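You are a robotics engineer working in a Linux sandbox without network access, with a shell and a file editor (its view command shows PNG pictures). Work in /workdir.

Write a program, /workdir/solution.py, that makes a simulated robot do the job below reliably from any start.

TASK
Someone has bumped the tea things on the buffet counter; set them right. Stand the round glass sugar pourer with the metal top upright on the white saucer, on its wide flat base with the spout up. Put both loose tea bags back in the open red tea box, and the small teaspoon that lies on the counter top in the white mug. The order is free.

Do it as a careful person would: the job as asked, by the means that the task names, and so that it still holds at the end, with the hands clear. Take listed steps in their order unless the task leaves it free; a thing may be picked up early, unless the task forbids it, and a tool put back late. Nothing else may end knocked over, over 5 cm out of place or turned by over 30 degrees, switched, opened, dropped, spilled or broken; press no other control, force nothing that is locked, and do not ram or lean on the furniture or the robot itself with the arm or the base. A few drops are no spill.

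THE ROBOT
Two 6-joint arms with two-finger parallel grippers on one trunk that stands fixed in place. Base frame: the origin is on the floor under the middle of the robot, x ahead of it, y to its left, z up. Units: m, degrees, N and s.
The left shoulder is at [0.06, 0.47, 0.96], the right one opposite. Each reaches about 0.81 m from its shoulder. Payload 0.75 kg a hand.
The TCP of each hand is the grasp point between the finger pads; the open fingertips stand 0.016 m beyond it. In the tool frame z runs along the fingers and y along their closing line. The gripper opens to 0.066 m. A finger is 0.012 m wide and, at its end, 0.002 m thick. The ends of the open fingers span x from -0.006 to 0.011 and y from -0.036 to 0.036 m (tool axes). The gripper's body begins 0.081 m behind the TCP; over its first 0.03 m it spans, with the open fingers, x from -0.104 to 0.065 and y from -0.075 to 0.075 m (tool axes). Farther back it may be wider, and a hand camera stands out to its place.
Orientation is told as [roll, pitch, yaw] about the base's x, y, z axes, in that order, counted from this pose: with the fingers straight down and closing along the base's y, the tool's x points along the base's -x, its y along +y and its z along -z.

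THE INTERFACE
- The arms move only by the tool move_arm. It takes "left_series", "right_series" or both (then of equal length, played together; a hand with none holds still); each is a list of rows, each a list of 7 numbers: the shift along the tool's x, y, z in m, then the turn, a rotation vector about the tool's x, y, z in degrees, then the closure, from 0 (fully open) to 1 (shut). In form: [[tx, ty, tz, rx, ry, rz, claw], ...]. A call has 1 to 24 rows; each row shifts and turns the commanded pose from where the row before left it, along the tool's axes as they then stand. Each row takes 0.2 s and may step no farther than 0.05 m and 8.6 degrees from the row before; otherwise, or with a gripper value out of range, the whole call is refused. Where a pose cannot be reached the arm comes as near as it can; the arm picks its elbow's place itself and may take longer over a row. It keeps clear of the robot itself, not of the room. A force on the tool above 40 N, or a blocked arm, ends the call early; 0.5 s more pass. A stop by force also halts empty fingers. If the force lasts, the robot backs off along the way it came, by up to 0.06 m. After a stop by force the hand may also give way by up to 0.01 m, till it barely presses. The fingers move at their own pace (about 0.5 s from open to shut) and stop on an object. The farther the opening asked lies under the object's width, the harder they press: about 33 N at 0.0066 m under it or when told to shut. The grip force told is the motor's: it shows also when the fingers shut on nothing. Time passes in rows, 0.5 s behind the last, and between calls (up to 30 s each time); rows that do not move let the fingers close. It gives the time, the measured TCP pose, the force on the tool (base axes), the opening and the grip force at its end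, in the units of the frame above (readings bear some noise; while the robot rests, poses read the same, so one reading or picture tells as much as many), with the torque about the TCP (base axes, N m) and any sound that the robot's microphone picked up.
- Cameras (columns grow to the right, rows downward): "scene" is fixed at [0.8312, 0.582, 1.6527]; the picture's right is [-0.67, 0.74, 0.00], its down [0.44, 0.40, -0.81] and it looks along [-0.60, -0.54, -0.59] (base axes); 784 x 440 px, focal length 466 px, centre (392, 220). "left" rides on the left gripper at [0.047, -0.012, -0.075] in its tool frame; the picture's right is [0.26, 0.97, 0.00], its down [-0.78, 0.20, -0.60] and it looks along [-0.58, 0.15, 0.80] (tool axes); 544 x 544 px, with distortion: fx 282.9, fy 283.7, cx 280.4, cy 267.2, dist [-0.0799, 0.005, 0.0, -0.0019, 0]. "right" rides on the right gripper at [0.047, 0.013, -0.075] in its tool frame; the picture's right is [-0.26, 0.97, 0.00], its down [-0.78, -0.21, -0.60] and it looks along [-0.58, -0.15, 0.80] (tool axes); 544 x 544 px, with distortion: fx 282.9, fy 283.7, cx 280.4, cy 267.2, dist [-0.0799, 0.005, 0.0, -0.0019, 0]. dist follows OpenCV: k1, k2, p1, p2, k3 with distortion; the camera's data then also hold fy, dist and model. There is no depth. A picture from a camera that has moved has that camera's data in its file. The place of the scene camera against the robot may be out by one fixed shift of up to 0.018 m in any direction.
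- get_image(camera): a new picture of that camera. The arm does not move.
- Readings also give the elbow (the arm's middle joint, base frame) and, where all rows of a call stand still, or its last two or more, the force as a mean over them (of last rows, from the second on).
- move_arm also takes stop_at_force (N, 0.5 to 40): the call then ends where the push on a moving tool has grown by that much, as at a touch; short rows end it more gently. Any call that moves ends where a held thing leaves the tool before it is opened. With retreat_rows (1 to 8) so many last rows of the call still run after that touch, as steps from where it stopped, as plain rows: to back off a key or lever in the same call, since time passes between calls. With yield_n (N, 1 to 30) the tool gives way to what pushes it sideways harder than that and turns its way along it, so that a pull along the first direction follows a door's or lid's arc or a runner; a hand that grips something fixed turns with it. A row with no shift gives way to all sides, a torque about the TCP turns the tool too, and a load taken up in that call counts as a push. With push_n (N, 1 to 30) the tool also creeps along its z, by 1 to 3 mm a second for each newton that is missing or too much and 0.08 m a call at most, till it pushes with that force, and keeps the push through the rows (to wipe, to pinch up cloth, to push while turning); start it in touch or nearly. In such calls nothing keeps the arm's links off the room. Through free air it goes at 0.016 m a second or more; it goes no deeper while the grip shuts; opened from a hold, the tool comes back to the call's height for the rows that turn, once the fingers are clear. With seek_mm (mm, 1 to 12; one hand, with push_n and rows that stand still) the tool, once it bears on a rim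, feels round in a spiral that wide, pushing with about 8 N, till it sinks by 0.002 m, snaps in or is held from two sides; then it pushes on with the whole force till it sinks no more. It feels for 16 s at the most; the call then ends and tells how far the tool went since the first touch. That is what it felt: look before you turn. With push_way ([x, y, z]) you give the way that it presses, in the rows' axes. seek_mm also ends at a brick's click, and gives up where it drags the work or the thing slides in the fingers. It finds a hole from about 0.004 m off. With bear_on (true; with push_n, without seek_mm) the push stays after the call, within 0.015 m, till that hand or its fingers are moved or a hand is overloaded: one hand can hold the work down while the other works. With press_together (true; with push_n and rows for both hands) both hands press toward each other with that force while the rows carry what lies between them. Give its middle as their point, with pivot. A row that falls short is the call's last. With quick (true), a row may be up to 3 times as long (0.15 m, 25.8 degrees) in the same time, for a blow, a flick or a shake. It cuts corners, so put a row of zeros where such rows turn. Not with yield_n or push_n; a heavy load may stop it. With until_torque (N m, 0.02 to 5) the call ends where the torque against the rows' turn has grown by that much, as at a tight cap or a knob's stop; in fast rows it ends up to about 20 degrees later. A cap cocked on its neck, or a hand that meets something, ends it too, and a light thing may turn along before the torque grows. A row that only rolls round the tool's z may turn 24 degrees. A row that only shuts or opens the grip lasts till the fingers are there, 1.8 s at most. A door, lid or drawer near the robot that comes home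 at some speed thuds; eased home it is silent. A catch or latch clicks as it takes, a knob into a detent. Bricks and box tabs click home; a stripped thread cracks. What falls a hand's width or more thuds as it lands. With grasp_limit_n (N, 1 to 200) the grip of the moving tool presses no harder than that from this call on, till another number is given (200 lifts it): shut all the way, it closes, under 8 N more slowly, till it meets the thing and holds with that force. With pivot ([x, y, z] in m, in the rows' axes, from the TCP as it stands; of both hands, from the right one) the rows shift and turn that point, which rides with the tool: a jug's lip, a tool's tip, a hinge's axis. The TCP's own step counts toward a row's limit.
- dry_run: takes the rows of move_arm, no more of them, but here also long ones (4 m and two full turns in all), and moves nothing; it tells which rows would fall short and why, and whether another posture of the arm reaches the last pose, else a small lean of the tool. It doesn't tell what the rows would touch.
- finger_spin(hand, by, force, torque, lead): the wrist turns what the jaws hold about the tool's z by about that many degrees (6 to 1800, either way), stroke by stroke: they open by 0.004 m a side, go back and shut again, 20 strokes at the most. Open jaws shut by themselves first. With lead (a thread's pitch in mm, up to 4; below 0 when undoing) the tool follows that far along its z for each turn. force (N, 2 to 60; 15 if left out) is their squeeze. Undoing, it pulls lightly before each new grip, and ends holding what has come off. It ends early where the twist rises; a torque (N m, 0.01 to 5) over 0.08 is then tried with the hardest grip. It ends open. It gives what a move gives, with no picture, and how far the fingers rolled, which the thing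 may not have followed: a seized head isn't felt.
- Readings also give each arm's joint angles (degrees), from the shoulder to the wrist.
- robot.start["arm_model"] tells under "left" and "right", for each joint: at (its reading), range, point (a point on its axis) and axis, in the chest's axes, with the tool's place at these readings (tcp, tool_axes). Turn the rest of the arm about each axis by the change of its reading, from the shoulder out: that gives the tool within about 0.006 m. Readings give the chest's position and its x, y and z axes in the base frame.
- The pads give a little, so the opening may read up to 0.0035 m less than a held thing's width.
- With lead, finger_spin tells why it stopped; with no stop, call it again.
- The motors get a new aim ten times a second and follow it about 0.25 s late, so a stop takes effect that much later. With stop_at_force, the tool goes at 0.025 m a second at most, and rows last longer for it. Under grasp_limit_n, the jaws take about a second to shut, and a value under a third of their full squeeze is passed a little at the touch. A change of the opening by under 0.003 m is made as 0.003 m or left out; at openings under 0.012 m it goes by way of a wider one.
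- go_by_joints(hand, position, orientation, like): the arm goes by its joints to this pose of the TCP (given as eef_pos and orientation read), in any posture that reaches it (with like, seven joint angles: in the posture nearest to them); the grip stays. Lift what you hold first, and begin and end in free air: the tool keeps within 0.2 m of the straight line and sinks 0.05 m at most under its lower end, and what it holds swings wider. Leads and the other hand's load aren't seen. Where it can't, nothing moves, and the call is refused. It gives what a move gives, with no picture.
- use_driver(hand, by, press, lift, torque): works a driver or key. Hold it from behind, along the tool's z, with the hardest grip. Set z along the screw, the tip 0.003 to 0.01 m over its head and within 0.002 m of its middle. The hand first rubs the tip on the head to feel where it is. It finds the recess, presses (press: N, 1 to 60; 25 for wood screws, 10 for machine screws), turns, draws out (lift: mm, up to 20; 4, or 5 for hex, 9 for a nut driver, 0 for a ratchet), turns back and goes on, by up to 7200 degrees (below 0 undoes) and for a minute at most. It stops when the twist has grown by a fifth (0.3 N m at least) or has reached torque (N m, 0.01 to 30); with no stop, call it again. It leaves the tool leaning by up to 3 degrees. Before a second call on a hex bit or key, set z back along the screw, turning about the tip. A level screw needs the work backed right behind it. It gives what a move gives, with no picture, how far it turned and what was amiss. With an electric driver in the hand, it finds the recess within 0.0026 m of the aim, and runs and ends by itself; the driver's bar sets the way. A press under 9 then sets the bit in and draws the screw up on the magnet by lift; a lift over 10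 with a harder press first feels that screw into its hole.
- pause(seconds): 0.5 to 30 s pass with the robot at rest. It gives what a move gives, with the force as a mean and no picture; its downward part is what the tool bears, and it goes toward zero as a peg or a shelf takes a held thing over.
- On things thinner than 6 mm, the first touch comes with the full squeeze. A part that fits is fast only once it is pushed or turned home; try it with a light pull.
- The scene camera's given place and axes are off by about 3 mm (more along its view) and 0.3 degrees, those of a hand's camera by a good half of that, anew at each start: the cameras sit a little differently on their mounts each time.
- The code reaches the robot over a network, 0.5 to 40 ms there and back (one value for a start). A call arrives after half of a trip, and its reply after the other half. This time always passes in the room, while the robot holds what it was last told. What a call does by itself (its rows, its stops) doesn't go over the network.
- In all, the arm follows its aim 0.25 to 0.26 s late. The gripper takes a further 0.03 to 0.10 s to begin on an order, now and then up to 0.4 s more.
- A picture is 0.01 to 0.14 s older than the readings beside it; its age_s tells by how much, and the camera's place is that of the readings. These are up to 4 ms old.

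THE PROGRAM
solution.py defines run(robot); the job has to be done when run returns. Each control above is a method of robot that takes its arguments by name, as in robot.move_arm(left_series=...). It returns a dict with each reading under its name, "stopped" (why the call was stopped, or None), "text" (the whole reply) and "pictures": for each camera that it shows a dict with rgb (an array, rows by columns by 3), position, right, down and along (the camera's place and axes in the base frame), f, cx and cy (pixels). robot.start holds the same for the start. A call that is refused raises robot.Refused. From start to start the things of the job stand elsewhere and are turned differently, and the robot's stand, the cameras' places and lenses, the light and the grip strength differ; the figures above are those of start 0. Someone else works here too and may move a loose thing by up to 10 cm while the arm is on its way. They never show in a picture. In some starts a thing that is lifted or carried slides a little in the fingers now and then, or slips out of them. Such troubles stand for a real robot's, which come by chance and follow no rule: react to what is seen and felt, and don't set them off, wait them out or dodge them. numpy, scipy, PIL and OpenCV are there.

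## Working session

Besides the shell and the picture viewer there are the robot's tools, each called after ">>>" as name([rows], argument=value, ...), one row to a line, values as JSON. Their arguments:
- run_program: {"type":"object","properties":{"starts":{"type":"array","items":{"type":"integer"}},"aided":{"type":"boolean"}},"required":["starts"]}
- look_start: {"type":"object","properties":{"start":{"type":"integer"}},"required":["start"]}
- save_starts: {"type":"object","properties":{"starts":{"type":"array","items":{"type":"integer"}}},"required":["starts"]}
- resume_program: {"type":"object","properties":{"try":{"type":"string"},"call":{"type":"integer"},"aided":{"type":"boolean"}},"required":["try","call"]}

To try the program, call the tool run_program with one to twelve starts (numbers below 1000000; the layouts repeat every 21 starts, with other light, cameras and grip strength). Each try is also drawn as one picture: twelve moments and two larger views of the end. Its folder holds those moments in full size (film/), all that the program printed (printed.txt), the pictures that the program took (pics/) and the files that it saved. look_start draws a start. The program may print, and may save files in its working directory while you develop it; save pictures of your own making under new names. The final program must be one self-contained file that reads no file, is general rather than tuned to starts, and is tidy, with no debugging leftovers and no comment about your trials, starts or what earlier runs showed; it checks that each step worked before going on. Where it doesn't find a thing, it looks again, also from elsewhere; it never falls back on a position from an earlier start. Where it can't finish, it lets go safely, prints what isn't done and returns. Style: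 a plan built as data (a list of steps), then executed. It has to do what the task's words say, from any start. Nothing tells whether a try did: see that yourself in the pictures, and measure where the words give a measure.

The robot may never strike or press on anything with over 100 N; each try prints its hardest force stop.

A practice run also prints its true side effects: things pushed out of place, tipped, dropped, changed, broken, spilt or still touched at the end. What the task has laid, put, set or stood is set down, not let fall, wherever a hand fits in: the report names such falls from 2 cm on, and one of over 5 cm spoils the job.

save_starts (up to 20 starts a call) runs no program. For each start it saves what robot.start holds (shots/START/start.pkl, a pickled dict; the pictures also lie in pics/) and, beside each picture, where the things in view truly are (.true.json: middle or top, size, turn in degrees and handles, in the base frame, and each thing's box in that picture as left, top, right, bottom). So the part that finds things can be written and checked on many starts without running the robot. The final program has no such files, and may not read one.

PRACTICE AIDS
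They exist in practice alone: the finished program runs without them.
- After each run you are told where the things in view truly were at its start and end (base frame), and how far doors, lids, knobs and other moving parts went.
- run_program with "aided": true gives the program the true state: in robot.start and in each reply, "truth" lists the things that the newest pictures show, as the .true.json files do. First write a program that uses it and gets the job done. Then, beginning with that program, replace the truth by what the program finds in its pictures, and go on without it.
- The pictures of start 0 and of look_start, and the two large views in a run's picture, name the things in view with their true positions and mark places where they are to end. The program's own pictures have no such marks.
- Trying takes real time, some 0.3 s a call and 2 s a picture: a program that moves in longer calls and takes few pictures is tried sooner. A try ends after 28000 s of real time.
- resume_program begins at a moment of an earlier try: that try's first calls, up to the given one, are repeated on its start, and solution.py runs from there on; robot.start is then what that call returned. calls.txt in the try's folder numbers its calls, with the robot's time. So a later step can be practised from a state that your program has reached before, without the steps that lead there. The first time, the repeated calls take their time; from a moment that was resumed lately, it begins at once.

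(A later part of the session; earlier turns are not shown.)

```bash
cd /workdir && cat src/10_kin.py src/20_cal.py
```

```text
# ---------------------------------------------------------------- kinematics

UP = np.array([0.0, 0.0, 1.0])
DOWNWARD = np.diag([-1.0, 1.0, -1.0])      # tool axes at roll = pitch = yaw = 0
UPPER_ARM = np.array([0.05955, 0.0, 0.3])
FOREARM = 0.3
WRIST_TO_TCP = 0.1997
JOINT_LOW = np.array([-170.0, -100.0, 24.0, -150.0, 12.0, -168.0])
JOINT_HIGH = np.array([170.0, 66.0, 172.0, 150.0, 121.0, 168.0])


def unit(v):
    v = np.asarray(v, float)
    return v / np.maximum(np.linalg.norm(v, axis=-1, keepdims=True), 1e-12)


def rot(axis, degrees):
    """Rotation matrices about the x, y or z axis (0, 1, 2), for one angle or an array of them."""
    angle = np.radians(degrees)
    matrix = np.zeros(np.shape(angle) + (3, 3))
    a, b = (axis + 1) % 3, (axis + 2) % 3
    matrix[..., axis, axis] = 1
    matrix[..., a, a] = matrix[..., b, b] = np.cos(angle)
    matrix[..., b, a], matrix[..., a, b] = np.sin(angle), -np.sin(angle)
    return matrix


rot_x, rot_y, rot_z = (functools.partial(rot, axis) for axis in range(3))


def turn(vector):
    """Rotation matrix of a rotation vector (radians)."""
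    return cv2.Rodrigues(np.asarray(vector, float))[0]


def turn_of(matrix):
    """Rotation vector (radians) of a rotation matrix."""
    return Rotation.from_matrix(matrix).as_rotvec()


def bearing(v):
    return np.degrees(np.arctan2(v[..., 1], v[..., 0]))


def angle_between(a, b):
    return math.degrees(math.acos(np.clip(unit(a) @ unit(b), -1, 1)))


class Pose(NamedTuple):
    """A place and axes, or arrays of them."""
    p: np.ndarray
    R: np.ndarray

    def __matmul__(self, other):
        return Pose(self.p + (self.R @ other.p[..., None])[..., 0], self.R @ other.R)

    def inverse(self):
        back = np.swapaxes(self.R, -1, -2)
        return Pose(-(back @ self.p[..., None])[..., 0], back)

    def apply(self, points):
        return np.asarray(points) @ np.swapaxes(self.R, -1, -2) + (self.p[:, None] if self.p.ndim > 1 else self.p)

    def local(self, points):
        return self.inverse().apply(points)

    def pick(self, index):
        return Pose(self.p[index], self.R[index])

    def moved(self, shift):
        return Pose(self.p + shift, self.R)

    def toward(self, other, share):
        return Pose(self.p + (other.p - self.p) * share, self.R @ turn(turn_of(self.R.T @ other.R) * share))

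    def gap(self, other):
        """Distance (m) and angle (degrees) to another pose."""
        return np.linalg.norm(other.p - self.p), math.degrees(np.linalg.norm(turn_of(self.R.T @ other.R)))


class Chain:
    """The six joints of one arm; angles in degrees."""

    def __init__(self, shoulder):
        self.shoulder = np.asarray(shoulder, float)

    def links(self, q):
        """Tool pose, the joints' axes and a point on each axis, for one set of angles or an array of them."""
        q = np.transpose(q)
        waist = rot_z(q[0])
        upper = waist @ rot_y(q[1])
        fore = upper @ rot_y(q[2])
        rolled = fore @ rot_z(q[3])
        tool = rolled @ rot_y(q[4]) @ rot_z(q[5])
        elbow = self.shoulder + upper @ UPPER_ARM
        wrist = elbow + fore[..., 2] * FOREARM
        axes = np.array([waist[..., 2], waist[..., 1], waist[..., 1], fore[..., 2], rolled[..., 1], tool[..., 2]])
        points = np.array(np.broadcast_arrays(self.shoulder, self.shoulder, elbow, wrist, wrist, wrist))
        return Pose(wrist + tool[..., 2] * WRIST_TO_TCP, tool), axes, points

    def pose(self, q):
        return self.links(q)[0]

    def solve(self, pose):
        """Joint angles for tool poses (elbow up, wrist bent down). Out of reach, the elbow's angle is below zero."""
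        wrist = pose.p - pose.R[..., 2] * WRIST_TO_TCP - self.shoulder
        length = np.linalg.norm(UPPER_ARM)
        cosine = ((wrist ** 2).sum(-1) - length ** 2 - FOREARM ** 2) / (2 * length * FOREARM)
        bend = np.arccos(np.clip(cosine, -1, 1))
        crank = math.atan2(UPPER_ARM[0], UPPER_ARM[2])
        lean = (np.arctan2(np.hypot(wrist[..., 0], wrist[..., 1]), wrist[..., 2])
                - np.arctan2(FOREARM * np.sin(bend), length + FOREARM * np.cos(bend)))
        waist, shoulder, elbow = bearing(wrist), np.degrees(lean - crank), np.degrees(bend + crank)
        m = rot_y(-shoulder - elbow) @ rot_z(-waist) @ pose.R
        hand = np.degrees([np.arctan2(m[..., 1, 2], m[..., 0, 2]), np.arccos(np.clip(m[..., 2, 2], -1, 1)),
                           np.arctan2(m[..., 2, 1], -m[..., 2, 0])])
        return np.stack([waist, shoulder, np.where(cosine > 1, 100 * (1 - cosine), elbow), *hand], -1)
# ---------------------------------------------------------------- cameras

BRIGHT, PALE = (1 / 3, 1 / 3, 1 / 3), (-2.0, 0.8, 1.2)      # tones: weights of log red, green and blue


def sample(image, pixels, outside=0):
    """An image's values at any array of pixels."""
    flat = pixels.reshape(-1, 2).astype(np.float32)
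    grid = np.pad(flat, ((0, -len(flat) % 512), (0, 0))).reshape(-1, 512, 2)
    values = cv2.remap(image, grid, None, cv2.INTER_LINEAR, borderValue=(outside,) * 4)
    return values.reshape((-1,) + image.shape[2:])[:len(flat)].reshape(pixels.shape[:-1] + image.shape[2:])


def steps(image, valid, blur):
    """Direction and strength (0 to 1) of an image's edges, without those of the border of its valid part."""
    valid = valid.astype(np.float32)
    smooth = cv2.GaussianBlur(image * valid, (0, 0), blur) / (cv2.GaussianBlur(valid, (0, 0), blur) + 1e-6)
    rise = np.stack(np.gradient(smooth)[::-1], -1) * (2.5 * blur)
    return rise * (valid / (np.linalg.norm(rise, axis=-1) + 0.15))[..., None]


class View:
    """One picture with its lens. `pose` is the camera's best known place."""

    def __init__(self, picture):
        self.rgb = np.ascontiguousarray(picture["rgb"])
        self.focal = np.array([picture["f"], picture.get("fy", picture["f"])], float)
        self.centre = np.array([picture["cx"], picture["cy"]], float)
        self.dist = np.array(picture.get("dist", np.zeros(5)), float)
        axes = np.array([picture["right"], picture["down"], picture["along"]], float).T
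        self.pose = Pose(np.array(picture["position"], float), Rotation.from_matrix(axes).as_matrix())
        self.free = np.ones(self.rgb.shape[:2], bool)
        self.cache = {}

    def project(self, points):
        """Pixels of points of the base frame; far outside the picture for those out of sight."""
        local = self.pose.local(points)
        depth = np.maximum(local[..., 2], 1e-4)
        x, y = local[..., 0] / depth, local[..., 1] / depth
        k1, k2, p1, p2, k3 = self.dist
        r2 = np.minimum(x * x + y * y, 3.0)
        gain = 1 + r2 * (k1 + r2 * (k2 + r2 * k3))
        u = x * gain + 2 * p1 * x * y + p2 * (r2 + 2 * x * x)
        v = y * gain + p1 * (r2 + 2 * y * y) + 2 * p2 * x * y
        pixels = np.stack([u, v], -1) * self.focal + self.centre
        return np.where((r2 < 3.0)[..., None], pixels, -1000.0)

    def tone(self, weights):
        return np.log(self.rgb + np.float32(6)) @ np.float32(weights)

    def edges(self, tone, blur, pixels):
        """Direction and strength of the edges of a tone at some pixels."""
        key = (tone, round(2 * math.log2(np.clip(blur, 1, 12))))
        if key not in self.cache:
            self.cache[key] = np.uint8(128.5 + 127 * steps(self.tone(tone), self.free, 2 ** (key[1] / 2)))
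        return (sample(self.cache[key], pixels, 128) - np.float32(128)) / 127

    def sees(self, pixels):
        return sample(self.free.view(np.uint8), pixels) > 0

    def covered(self, parts, margin):
        """Mask of the picture's part that some convex sets of points cover, widened by some pixels."""
        mask = np.zeros(self.free.shape, np.uint8)
        for points in parts:
            pixels = self.project(points)
            pixels = pixels[pixels[:, 0] > -900].astype(np.int32)
            if len(pixels):
                cv2.fillConvexPoly(mask, cv2.convexHull(pixels), 1)
        return cv2.dilate(mask, cv2.getStructuringElement(cv2.MORPH_ELLIPSE, (2 * margin + 1,) * 2)) > 0

    def straighten(self, pixels):
        """Pixels as undistorted x/z and y/z of the camera's frame."""
        matrix = np.array([[self.focal[0], 0, self.centre[0]], [0, self.focal[1], self.centre[1]], [0, 0, 1]])
        pixels = np.asarray(pixels, float).reshape(-1, 1, 2)
        return cv2.undistortPointsIter(pixels, matrix, self.dist, None, None, (3, 20, 1e-8)).reshape(-1, 2)


class Calibration:
    """Finds each arm's joint offsets and its camera's seat by a bundle adjustment of the hand pictures."""

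    OFFSET_SPREAD = np.r_[np.radians([1.2, 0.7, 0.7, 4.0, 2.5, 4.0]), [0.002] * 3, np.radians([0.25] * 3)]
    VIEW_SPREAD = np.r_[[0.0004] * 3, np.radians([0.08] * 3)]

    def __init__(self, chains):
        self.chains = chains
        self.errors = {side: np.zeros(12) for side in chains}
        self.sift = cv2.SIFT_create(nfeatures=1500, contrastThreshold=0.015)
        self.views, self.features, self.pairs = [], [], []
        self.landmarks = []

    def joint_offsets(self, side):
        return np.degrees(self.errors[side][:6])

    def camera(self, view):
        """The camera's pose for a hand view, and its derivative by the arm's twelve errors."""
        error = self.errors[view.side]
        tool, axes, points = self.chains[view.side].links(view.joints + np.degrees(error[:6]))
        pose = tool @ Pose(view.mount.p + error[6:9], turn(error[9:]) @ view.mount.R)
        slope = np.zeros((6, 12))
        slope[:3, :6], slope[3:, :6] = np.cross(axes, pose.p - points).T, axes.T
        slope[:3, 6:9] = slope[3:, 9:] = tool.R
        return pose, slope

    def add(self, view):
        grey = cv2.cvtColor(view.rgb, cv2.COLOR_RGB2GRAY)
        keys, marks = self.sift.detectAndCompute(grey, view.free.astype(np.uint8))
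        if len(keys) < 20:
            return
        spots = view.straighten([key.pt for key in keys])
        marks = np.sqrt(marks / marks.sum(1, keepdims=True))
        for other, (other_spots, other_marks) in enumerate(self.features):
            likeness = marks @ other_marks.T
            best = likeness.argmax(1)
            second, first = np.partition(likeness, -2, axis=1)[:, -2:].T
            mine = np.flatnonzero((1 - first < 0.6 * (1 - second)) & (likeness.argmax(0)[best] == np.arange(len(best))))
            if len(mine) < 14:
                continue
            inliers = cv2.findEssentialMat(spots[mine], other_spots[best[mine]], np.eye(3), cv2.RANSAC, 0.999,
                                           1.0 / view.focal[0])[1]
            if inliers is not None and inliers.sum() >= 14:
                self.pairs += [((len(self.views), i), (other, best[i])) for i in mine[inliers.ravel() > 0]]
        self.views.append(view)
        self.features.append((spots, marks))

    def sightings(self):
        """For all matched features: index of the view, index of the point, place in the picture."""
        group = {}
        for a, b in self.pairs:
            merged = group.get(a, {a}) | group.get(b, {b})
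            if len({view for view, _ in merged}) == len(merged):
                group.update(dict.fromkeys(merged, merged))
        tracks = sorted({tuple(sorted(track)) for track in group.values()})
        rows = [(view, k, *self.features[view][0][i]) for k, track in enumerate(tracks) for view, i in track]
        rows += [(self.views.index(view), k, *spot) for k, (_, spots) in enumerate(self.landmarks, len(tracks))
                 for view, spot in spots.items()]
        rows = np.array(rows).reshape(-1, 4)
        heights = np.r_[np.zeros(len(tracks)), [height for height, _ in self.landmarks]]
        return rows[:, 0].astype(int), rows[:, 1].astype(int), rows[:, 2:], heights

    def solve(self):
        """Adjust the errors and the views' poses; returns the number of well matched features of each arm."""
        seen_in, point_of, spots, heights = self.sightings()
        if len(spots) < 100:
            return dict.fromkeys(self.chains, 0)
        count, sides, focal = len(self.views), list(self.chains), self.views[0].focal[0]
        weight = 1 / np.r_[np.tile(self.OFFSET_SPREAD, len(sides)), np.tile(self.VIEW_SPREAD, count)] ** 2
        state = np.r_[np.concatenate([self.errors[side] for side in sides]), np.zeros(6 * count)]
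        shared = 12 * len(sides)

        def total(values, index):
            sums = np.zeros((index.max() + 1,) + values.shape[1:])
            np.add.at(sums, index, values)
            return sums

        def place_views():
            slopes = np.zeros((count, 6, len(state)))
            for k, side in enumerate(sides):
                self.errors[side] = state[12 * k:12 * k + 12].copy()
            for k, view in enumerate(self.views):
                first = 12 * sides.index(view.side)
                pose, slopes[k, :, first:first + 12] = self.camera(view)
                slopes[k, :, shared + 6 * k:shared + 6 * k + 6] = np.eye(6)
                own = state[shared + 6 * k:shared + 6 * k + 6]
                view.pose = Pose(pose.p + own[:3], turn(own[3:]) @ pose.R)
            return (np.array([v.pose.p for v in self.views])[seen_in],
                    np.array([v.pose.R for v in self.views])[seen_in], slopes.reshape(6 * count, -1))

        def stack(rows):
            return rows.reshape(-1, rows.shape[-1])

        known = heights > 0
        trust = np.ones(len(spots))
        for scale in np.r_[np.geomspace(5 if self.landmarks else 30, 0.6, 12), [0.6] * 4]:
            eyes, axes, slopes = place_views()
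            rays = unit(np.einsum("nij,nj->ni", axes, np.c_[spots, np.ones(len(spots))]))
            across = (np.eye(3) - rays[:, :, None] * rays[:, None, :]) * (trust + 1e-3)[:, None, None]
            points = np.linalg.solve(total(across, point_of) + 1e-9 * np.eye(3),
                                     total(across @ eyes[:, :, None], point_of))[:, :, 0]
            reach = points[point_of] - eyes
            local = np.einsum("nji,nj->ni", axes, reach)
            depth = np.maximum(local[:, 2], 0.05)
            expected = local[:, :2] / depth[:, None]
            miss = (expected - spots) * focal
            trust = (local[:, 2] > 0.05) / (1 + (miss ** 2).sum(1) / scale ** 2)
            by_local = np.concatenate([np.broadcast_to(np.eye(2), (len(spots), 2, 2)), -expected[:, :, None]], 2)
            root = np.sqrt(trust) / scale * np.where(known[point_of], 1.5, 0.6)
            by_point = by_local @ axes.transpose(0, 2, 1) * (root * focal / depth)[:, None, None]
            by_view = np.zeros((len(spots), 2, count, 6))
            by_view[np.arange(len(spots)), :, seen_in] = np.concatenate(
                [-by_point, np.cross(by_point, reach[:, None, :])], 2)
            rest = np.concatenate([by_view.reshape(len(spots), 2, -1), (miss * root[:, None])[:, :, None]], 2)
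            by_height = (known[:, None] * UP / 0.001)[:, None, :]
            off_height = np.zeros((len(points), 1, rest.shape[2]))
            off_height[:, 0, -1] = by_height[:, 0, 2] * (points[:, 2] - heights)
            back, lift = by_point.transpose(0, 2, 1), by_height.transpose(0, 2, 1)
            absorbed = np.linalg.solve(total(back @ by_point, point_of) + lift @ by_height + 1e-3 * np.eye(3),
                                       total(back @ rest, point_of) + lift @ off_height)
            rest = np.r_[stack(rest - by_point @ absorbed[point_of]), stack(off_height - by_height @ absorbed)]
            normal = rest.T @ rest
            state -= np.linalg.solve(slopes.T @ normal[:-1, :-1] @ slopes + np.diag(weight),
                                     slopes.T @ normal[:-1, -1] + weight * state)
        place_views()
        side_of = np.array([view.side for view in self.views])[seen_in]
        return {side: int((trust[side_of == side] > 0.4).sum()) for side in sides}
```

```bash
cd /workdir && cat src/30_arm.py src/40_shapes.py
```

```text
# ---------------------------------------------------------------- arms

FULL_OPENING = 0.066
FINGERTIP = 0.016
STRETCHED = 56      # the elbow's angle below which the joints' friction reads as a large force
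# One finger as two convex parts, in tool axes, with y counted outward from its tip's inner face.
FINGER_PARTS = (
    np.array([[x, y, z] for z, xs, ys in ((FINGERTIP, (-0.0045, 0.01), (0.0, 0.003)),
                                          (-0.055, (-0.027, 0.023), (0.007, 0.031))) for x in xs for y in ys]),
    np.array([[0.018 + 0.011 * math.cos(a), y, -0.052 + 0.011 * math.sin(a)]
              for a in np.radians(np.arange(0, 360, 45)) for y in (0.004, 0.025)]
             + [[x, y, -0.08] for x in (-0.027, 0.022) for y in (0.004, 0.025)]),
)


def finger_points(opening, count):
    """Point sets that fill the convex parts of both fingers."""
    for part, sign in itertools.product(FINGER_PARTS, (-1, 1)):
        corners = (part + [0, opening / 2, 0]) * [1, sign, 1]
        first, second = np.triu_indices(len(corners), 1)
        shares = np.linspace(0, 1, count)[:, None, None]
        yield (corners[first] * (1 - shares) + corners[second] * shares).reshape(-1, 3)


class Trouble(Exception):
    """Something did not go as planned."""


class Arm:
    """One arm. Poses and joints given to it are true ones: it allows for the joints' offsets, sag and friction."""

    def __init__(self, robot, side):
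        self.robot, self.side = robot, side
        start = robot.start
        model = start["arm_model"][side]
        self.chain = Chain(np.add(start["chest position"], model["point"][1]))
        self.signs = np.array([1, 1, 1, 1, 1, 1] if model["axis"][0][2] > 0 else [-1, 1, 1, -1, 1, -1])
        self.offsets = np.zeros(6)
        self.trim = np.zeros(6)
        self.claw = 0.0
        self.read(start)
        self.aim = self.reading.copy()
        self.home = self.reading.copy()
        self.lens = View(start["pictures"][side])
        self.mount = self.chain.pose(self.reading).inverse() @ self.lens.pose

    def read(self, reply):
        side = self.side
        self.reply = reply
        axes = Rotation.from_euler("xyz", reply[side + "_orientation"], degrees=True).as_matrix() @ DOWNWARD
        coarse = np.delete(reply[side + "_joint angles"], 2) * self.signs
        fine = self.chain.solve(Pose(np.array(reply[side + "_eef_pos"]), axes))
        self.reading = fine if np.abs(fine - coarse).max() < 0.6 else coarse
        self.opening = reply[side + "_gripper_width"]
        self.force = np.array(reply[side + "_contact_force"])  #dbg

    @property
    def joints(self):
        return self.reading + self.offsets

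    @property
    def tool(self):
        return self.chain.pose(self.joints)

    def beyond_limits(self, q):
        return np.maximum(JOINT_LOW - q + self.offsets, q - self.offsets - JOINT_HIGH).max(-1)

    def leaning(self, place, lean, roll):
        """Pose at a place with the fingers leaning away from the shoulder and rolled about their length."""
        place = np.asarray(place, float)
        return Pose(place, rot_z(bearing(place - self.chain.shoulder)) @ rot_y(-lean) @ DOWNWARD @ rot_z(roll))

    def line(self, goal, start=None):
        """Joints along the straight way to a pose."""
        start = start or self.tool
        distance, angle = start.gap(goal)
        parts = max(1, math.ceil(distance / 0.012), math.ceil(angle / 4))
        path = np.array([self.chain.solve(start.toward(goal, k / parts)) for k in range(parts + 1)])
        if self.beyond_limits(path[1:]).max() > 4 or np.abs(np.diff(path, axis=0)).max() > 30:
            raise Trouble(f"the {self.side} arm cannot go straight there")
        return path[1:]

    def dead_band(self, q):
        """Middle and half width of the range in which each joint comes to rest about its command."""
        tool, _, points = self.chain.links(q)
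        reach = (np.array([points[2], points[3], tool.p]) - self.chain.shoulder) @ rot_z(q[0])[:, 0]
        load = reach @ [7.52, 9.94, 3.14]
        return (np.array([0, 0.14 + 0.15 * load, 0.5, 0, 0, 0]),
                np.array([0.14, 0.45 + 0.09 * load, 0.42, 0.11, 0.2, 0.18]))

    def commands(self, path):
        """Motor commands that make the soft joints follow a path of true joints."""
        held, command = self.joints, self.aim
        for q in path:
            middle, width = self.dead_band(q)
            moving = np.abs(q - held) > 0.07
            command = np.where(moving, q - self.offsets - middle + width * np.sign(q - held) + self.trim, command)
            command[2] = max(command[2], JOINT_LOW[2] - 3)
            held = np.where(moving, q, held)
            yield command

    def timed(self, start, path, speed):
        """The path resampled to one point a row, starting and ending gently; speed is the share of the limit."""
        path = np.array([start, *path])
        poses = [self.chain.pose(q) for q in path]
        gaps = np.array([a.gap(b) for a, b in zip(poses, poses[1:])])
        length = np.r_[0, np.cumsum(np.max(np.c_[gaps / [0.036, 7.0], np.abs(np.diff(path, axis=0)) / 10], 1) + 1e-6)]
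        rows = math.ceil(length[-1] / speed * 1.2)
        time = np.arange(1, rows + 1) / rows
        done = length[-1] * (time - 0.6 * np.sin(2 * np.pi * time) / (2 * np.pi) * min(1, 4 / rows))
        return np.array([np.interp(done, length, joint) for joint in path.T]).T

    def send(self, commands, still=0, **options):
        """Play commands; raises Trouble if the robot stops early."""
        rows, aims, last = [], [], self.aim
        for command in commands:
            distance, angle = self.chain.pose(last).gap(self.chain.pose(command))
            parts = max(1, math.ceil(distance / 0.044), math.ceil(angle / 7.8))
            aims += [last + (command - last) * k / parts for k in range(1, parts + 1)]
            last = command
        aims += [last] * still
        for before, after in zip([self.aim] + aims, aims):
            step = self.chain.pose(before).inverse() @ self.chain.pose(after)
            rows.append([*step.p.tolist(), *np.degrees(turn_of(step.R)).tolist(), self.claw])
        for first in range(0, len(rows), 24):
            try:
                reply = self.robot.move_arm(**{self.side + "_series": rows[first:first + 24]}, **options)
            except self.robot.Refused as refusal:
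                raise Trouble(f"the {self.side} arm refused a move: {refusal}") from refusal
            self.read(reply)
            if reply["stopped"]:
                self.aim = self.reading.copy()
                raise Trouble(f"the {self.side} arm stopped: {reply['stopped']}")
            self.aim = aims[min(first + 24, len(aims)) - 1]

    def follow(self, *paths, speed=1.0, still=0):
        """Go along paths of joints. It goes on when stopped by a stretched elbow's friction or a load that slid a bit."""
        starts = [self.joints] + [path[-1] for path in paths]
        rows = np.concatenate([self.timed(start, path, speed) for start, path in zip(starts, paths)])
        opening, patience = self.opening, 8
        while True:
            try:
                return self.send(list(self.commands(rows)), still)
            except Trouble:
                reason, reached = self.reply["stopped"] or "", np.abs(rows - self.joints).max(1).argmin()
                friction = "force" in reason and self.reading[2] < STRETCHED
                slid = "left the tool" in reason and self.opening > 0.85 * opening
                rows, patience = rows[reached:], patience - (1 if reached else 3)
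                if patience < 0 or not (friction or slid):
                    raise

    def go_through(self, *poses, speed):
        """Go along straight lines from pose to pose, and come to rest."""
        path = np.concatenate([self.line(goal, start) for start, goal in zip((self.tool,) + poses, poses)])
        self.follow(path, speed=speed, still=2)

    def rise(self, height, way=UP):
        """Raise the hand: along a straight line, or by the shoulder where it cannot go straight."""
        try:
            path = self.line(self.tool.moved(height * way))
        except Trouble:
            reach = np.linalg.norm(self.tool.p - self.chain.shoulder)
            path = np.linspace(self.joints, self.joints - [0, math.degrees(height / reach), 0, 0, 0, 0], 9)[1:]
        self.follow(path, speed=0.3)

    def synchronise(self):
        """Give the motors a command that is known exactly, at the present place."""
        aim = self.reading - self.dead_band(self.reading)[0]
        pose = self.chain.pose(aim)
        angles = Rotation.from_matrix(pose.R @ DOWNWARD).as_euler("xyz", degrees=True)
        with contextlib.suppress(self.robot.Refused):
            self.read(self.robot.go_by_joints(hand=self.side, position=pose.p.tolist(), orientation=angles.tolist(),
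                                              like=self.reply[self.side + "_joint angles"]))
        self.aim = aim

    def settle(self, goal, tolerance=0.0015, tries=4):
        """Correct small errors in free air; returns the distance that is left."""
        q = self.chain.solve(goal)
        for _ in range(tries):
            distance, angle = self.tool.gap(goal)
            if distance < tolerance and angle < 1.0:
                break
            self.follow([q], speed=0.15, still=1)
            self.trim = np.clip(self.trim + 0.6 * (q - self.joints), -1.2, 1.2)
        return self.tool.gap(goal)[0]

    def set_opening(self, opening, still=0, **options):
        """Order the fingers to an opening; without rows of their own they go there during the next move."""
        self.claw = float(np.clip(1 - opening / FULL_OPENING, 0, 1))
        self.opening = opening
        self.send([], still, **options)

    def shut(self, force):
        """Close the fingers till they come to rest."""
        for _ in range(4):
            before = self.opening
            with contextlib.suppress(Trouble):
                self.set_opening(0, still=2, grasp_limit_n=force)
            if before - self.opening < 0.001:
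                break

    def eye(self, load=None):
        """The hand camera in the tool's axes, with the fingers and a load masked."""
        eye = copy.copy(self.lens)
        eye.pose = self.mount
        eye.free = ~eye.covered([*finger_points(self.opening, 6), *([] if load is None else [load])], 12)
        return eye

    def look(self, load=None):
        view = View(self.robot.get_image(camera=self.side)["pictures"][self.side])
        joints = self.chain.solve(view.pose @ self.mount.inverse())
        view.joints = joints if np.abs(joints - self.reading).max() < 2 else self.reading
        view.side, view.mount, view.free = self.side, self.mount, self.eye(load).free
        return view
# ---------------------------------------------------------------- shapes of the things

COUNTER = 0.9
LEVEL = Pose(np.zeros(3), np.eye(3))
SAUCER_RADIUS, SAUCER_WELL = 0.075, 0.007
MUG_HEIGHT, MUG_FLOOR = 0.095, 0.007
BOX_HEIGHT, BOX_FLOOR = 0.078, 0.012
POURER_END = 0.0675
MUG_EAR = np.array([[0.044, 0, 0.075], [0.056, 0, 0.077], [0.066, 0, 0.07], [0.071, 0, 0.056]])
SPOON_BACK = np.array([[-0.07, 0, 0.0015], [-0.03, 0, 0.005], [0.024, 0, 0.012]])
SPOON_HANDLE = np.array([[0.024, 0.002, 0.013], [-0.07, 0.005, 0.001], [-0.07, -0.005, 0.001], [0.024, -0.002, 0.013]])


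class Edge(NamedTuple):
    """A line on a thing with more of a tone on its left (sign 1), on its right (-1) or on either side (0)."""
    line: np.ndarray
    tone: tuple
    sign: int
    weight: float = 1.0


def ring(radius, z, count=32):
    angles = np.linspace(0, 2 * np.pi, count + 1)
    return np.c_[radius * np.cos(angles), radius * np.sin(angles), np.full(count + 1, z)]


def rectangle(half_x, half_y, z):
    return np.array([[half_x * i, half_y * j, z] for i, j in ((1, 1), (-1, 1), (-1, -1), (1, -1), (1, 1))])


def elements(line, spacing):
    """Middles and steps of short equal pieces of a line."""
    length = np.r_[0, np.cumsum(np.linalg.norm(np.diff(line, axis=0), axis=1))]
    marks = np.linspace(0, length[-1], max(1, round(length[-1] / spacing)) + 1)
    ends = np.array([np.interp(marks, length, axis) for axis in line.T]).T
    return (ends[1:] + ends[:-1]) / 2, np.diff(ends, axis=0)


def skin(*lines):
    """Points that cover the surface between each line and the next."""
    hoops = [a + (b - a) * share for a, b in zip(lines, lines[1:])
             for share in np.linspace(0, 1, 2 + int(np.linalg.norm(b - a, axis=1).max() / 0.002))]
    return np.concatenate([elements(hoop, 0.002)[0] for hoop in hoops])


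def silhouette(eye, *lines):
    """The outline, counter-clockwise, of the convex hull of some lines as seen from a place."""
    corners = np.concatenate(lines)
    back = unit(eye - corners.mean(0))
    right = unit(np.cross(np.eye(3)[np.abs(back).argmin()], back))
    local = (corners - eye) @ np.array([right, np.cross(back, right), -back]).T
    hull = cv2.convexHull((local[:, :2] / local[:, 2:]).astype(np.float32), returnPoints=False).ravel()
    return corners[np.r_[hull, hull[0]]]


def saucer_edges(eye):
    rim = ring(0.0753, 0.0204)
    return [Edge(rim, PALE, 1), Edge(rim, BRIGHT, 1)]


def mug_edges(eye):
    rim = ring(0.04, MUG_HEIGHT)
    return [Edge(ring(0.036, MUG_HEIGHT), BRIGHT, -1, 2.0), Edge(rim, BRIGHT, 1),
            Edge(silhouette(eye, rim, ring(0.038, 0.003)), PALE, 1)]


def ear_edges(eye):
    """The two sides of the top of the mug's handle."""
    side = 0.0065 * unit(np.cross(eye - MUG_EAR, np.gradient(MUG_EAR, axis=0)))
    return [Edge(line, *look) for line in (MUG_EAR - side, (MUG_EAR + side)[::-1])
            for look in ((PALE, 1), (BRIGHT, 1, 0.5), (BRIGHT, 0))]


def box_edges(eye):
    rim = rectangle(0.0635, 0.025, BOX_HEIGHT)
    outline = silhouette(eye, rim, rectangle(0.066, 0.0327, 0.035), rectangle(0.066, 0.0327, 0))
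    walls = [outline[k:k + 2] for k in range(len(outline) - 1) if outline[k:k + 2, 2].min() < BOX_HEIGHT]
    return [Edge(rim, PALE, 1, 2.0), Edge(outline, BRIGHT, -1)] + [Edge(wall, PALE, -1) for wall in walls]


def bag_edges(eye):
    outer, inner = rectangle(0.028, 0.022, 0.0063), rectangle(0.0215, 0.0155, 0.008)
    return [Edge(outer, PALE, 1), Edge(outer, BRIGHT, 1), Edge(inner, PALE, -1), Edge(inner, BRIGHT, -1)]


def spoon_bowl(size, z, count=16):
    return ring(size, z, count) * [0.0225, 0.0145, 1] + [0.0475, 0, 0]


def spoon_edges(eye):
    return [Edge(line, *look) for line in (spoon_bowl(1.08, 0.008), SPOON_HANDLE)
            for look in ((BRIGHT, -1), (PALE, 1), (BRIGHT, 0))]


def sugar_and_cap(eye):
    return (silhouette(eye, ring(0.0293, -0.0615), ring(0.0265, 0.021)),
            silhouette(eye, ring(0.026, 0.049), ring(0.026, 0.06), ring(0.012, POURER_END)))


def pourer_edges(eye):
    sugar, cap = sugar_and_cap(eye)
    return [Edge(sugar, PALE, 1), Edge(sugar, BRIGHT, 1), Edge(cap, BRIGHT, 0, 0.5), Edge(cap, PALE, 0, 0.5)]


def upright_pourer_edges(eye):
    sugar, cap = sugar_and_cap(eye)
    return [Edge(cap, BRIGHT, 0), Edge(cap, BRIGHT, -1, 0.4), Edge(cap, PALE, 0, 0.5),
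            Edge(sugar, BRIGHT, 0, 0.4), Edge(sugar, PALE, 0, 0.4)]


class Shape(NamedTuple):
    """How a thing looks and rests."""
    edges: callable
    parts: tuple        # surface points of its nearly convex parts
    rest: Pose          # its pose when it rests at the origin
    symmetry: int       # the turn after which it looks the same; 0 if round
    level: float        # the height of its clearest edges
    grain: float        # the size of its details
    enough: float       # the least match that counts as seeing it


SAUCER = Shape(saucer_edges, (skin(ring(0, SAUCER_WELL), ring(0.034, SAUCER_WELL), ring(SAUCER_RADIUS, 0.02)),),
               LEVEL, 0, 0.02, 0.004, 0.3)
MUG = Shape(mug_edges, (skin(ring(0.036, MUG_HEIGHT), ring(0.04, MUG_HEIGHT), ring(0.039, 0)),
                        skin(*(np.r_[MUG_EAR * 1.08, [[0.04, 0, 0.02]]] + [0, y, 0] for y in (-0.007, 0.007)))),
            LEVEL, 0, MUG_HEIGHT, 0.003, 0.24)
BOX = Shape(box_edges, (skin(rectangle(0.0635, 0.025, BOX_HEIGHT), rectangle(0.069, 0.033, BOX_HEIGHT),
                             rectangle(0.069, 0.033, 0)),),
            LEVEL, 180, BOX_HEIGHT, 0.004, 0.22)
BAG = Shape(bag_edges, (skin(rectangle(0.006, 0, 0.01), rectangle(0.028, 0.022, 0.008), rectangle(0.028, 0.022, 0)),),
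            LEVEL, 180, 0.008, 0.002, 0.25)
SPOON = Shape(spoon_edges, (skin(SPOON_BACK + [0, 0.004, 0], SPOON_BACK - [0, 0.004, 0]),
                            skin(spoon_bowl(0, 0), spoon_bowl(1, 0.012))),
              LEVEL, 360, 0.007, 0.003, 0.15)
POURER = Shape(pourer_edges, (skin(ring(0, -POURER_END), ring(0.034, -POURER_END), ring(0.029, 0.02), ring(0.026, 0.05),
                                   ring(0.026, 0.061), ring(0, 0.07)),),
               Pose(UP * 0.031, rot_y(93)), 360, 0.035, 0.005, 0.24)
UPRIGHT_POURER = Shape(upright_pourer_edges, POURER.parts, LEVEL.moved(UP * POURER_END), 0, 0.125, 0.003, 0.16)
```

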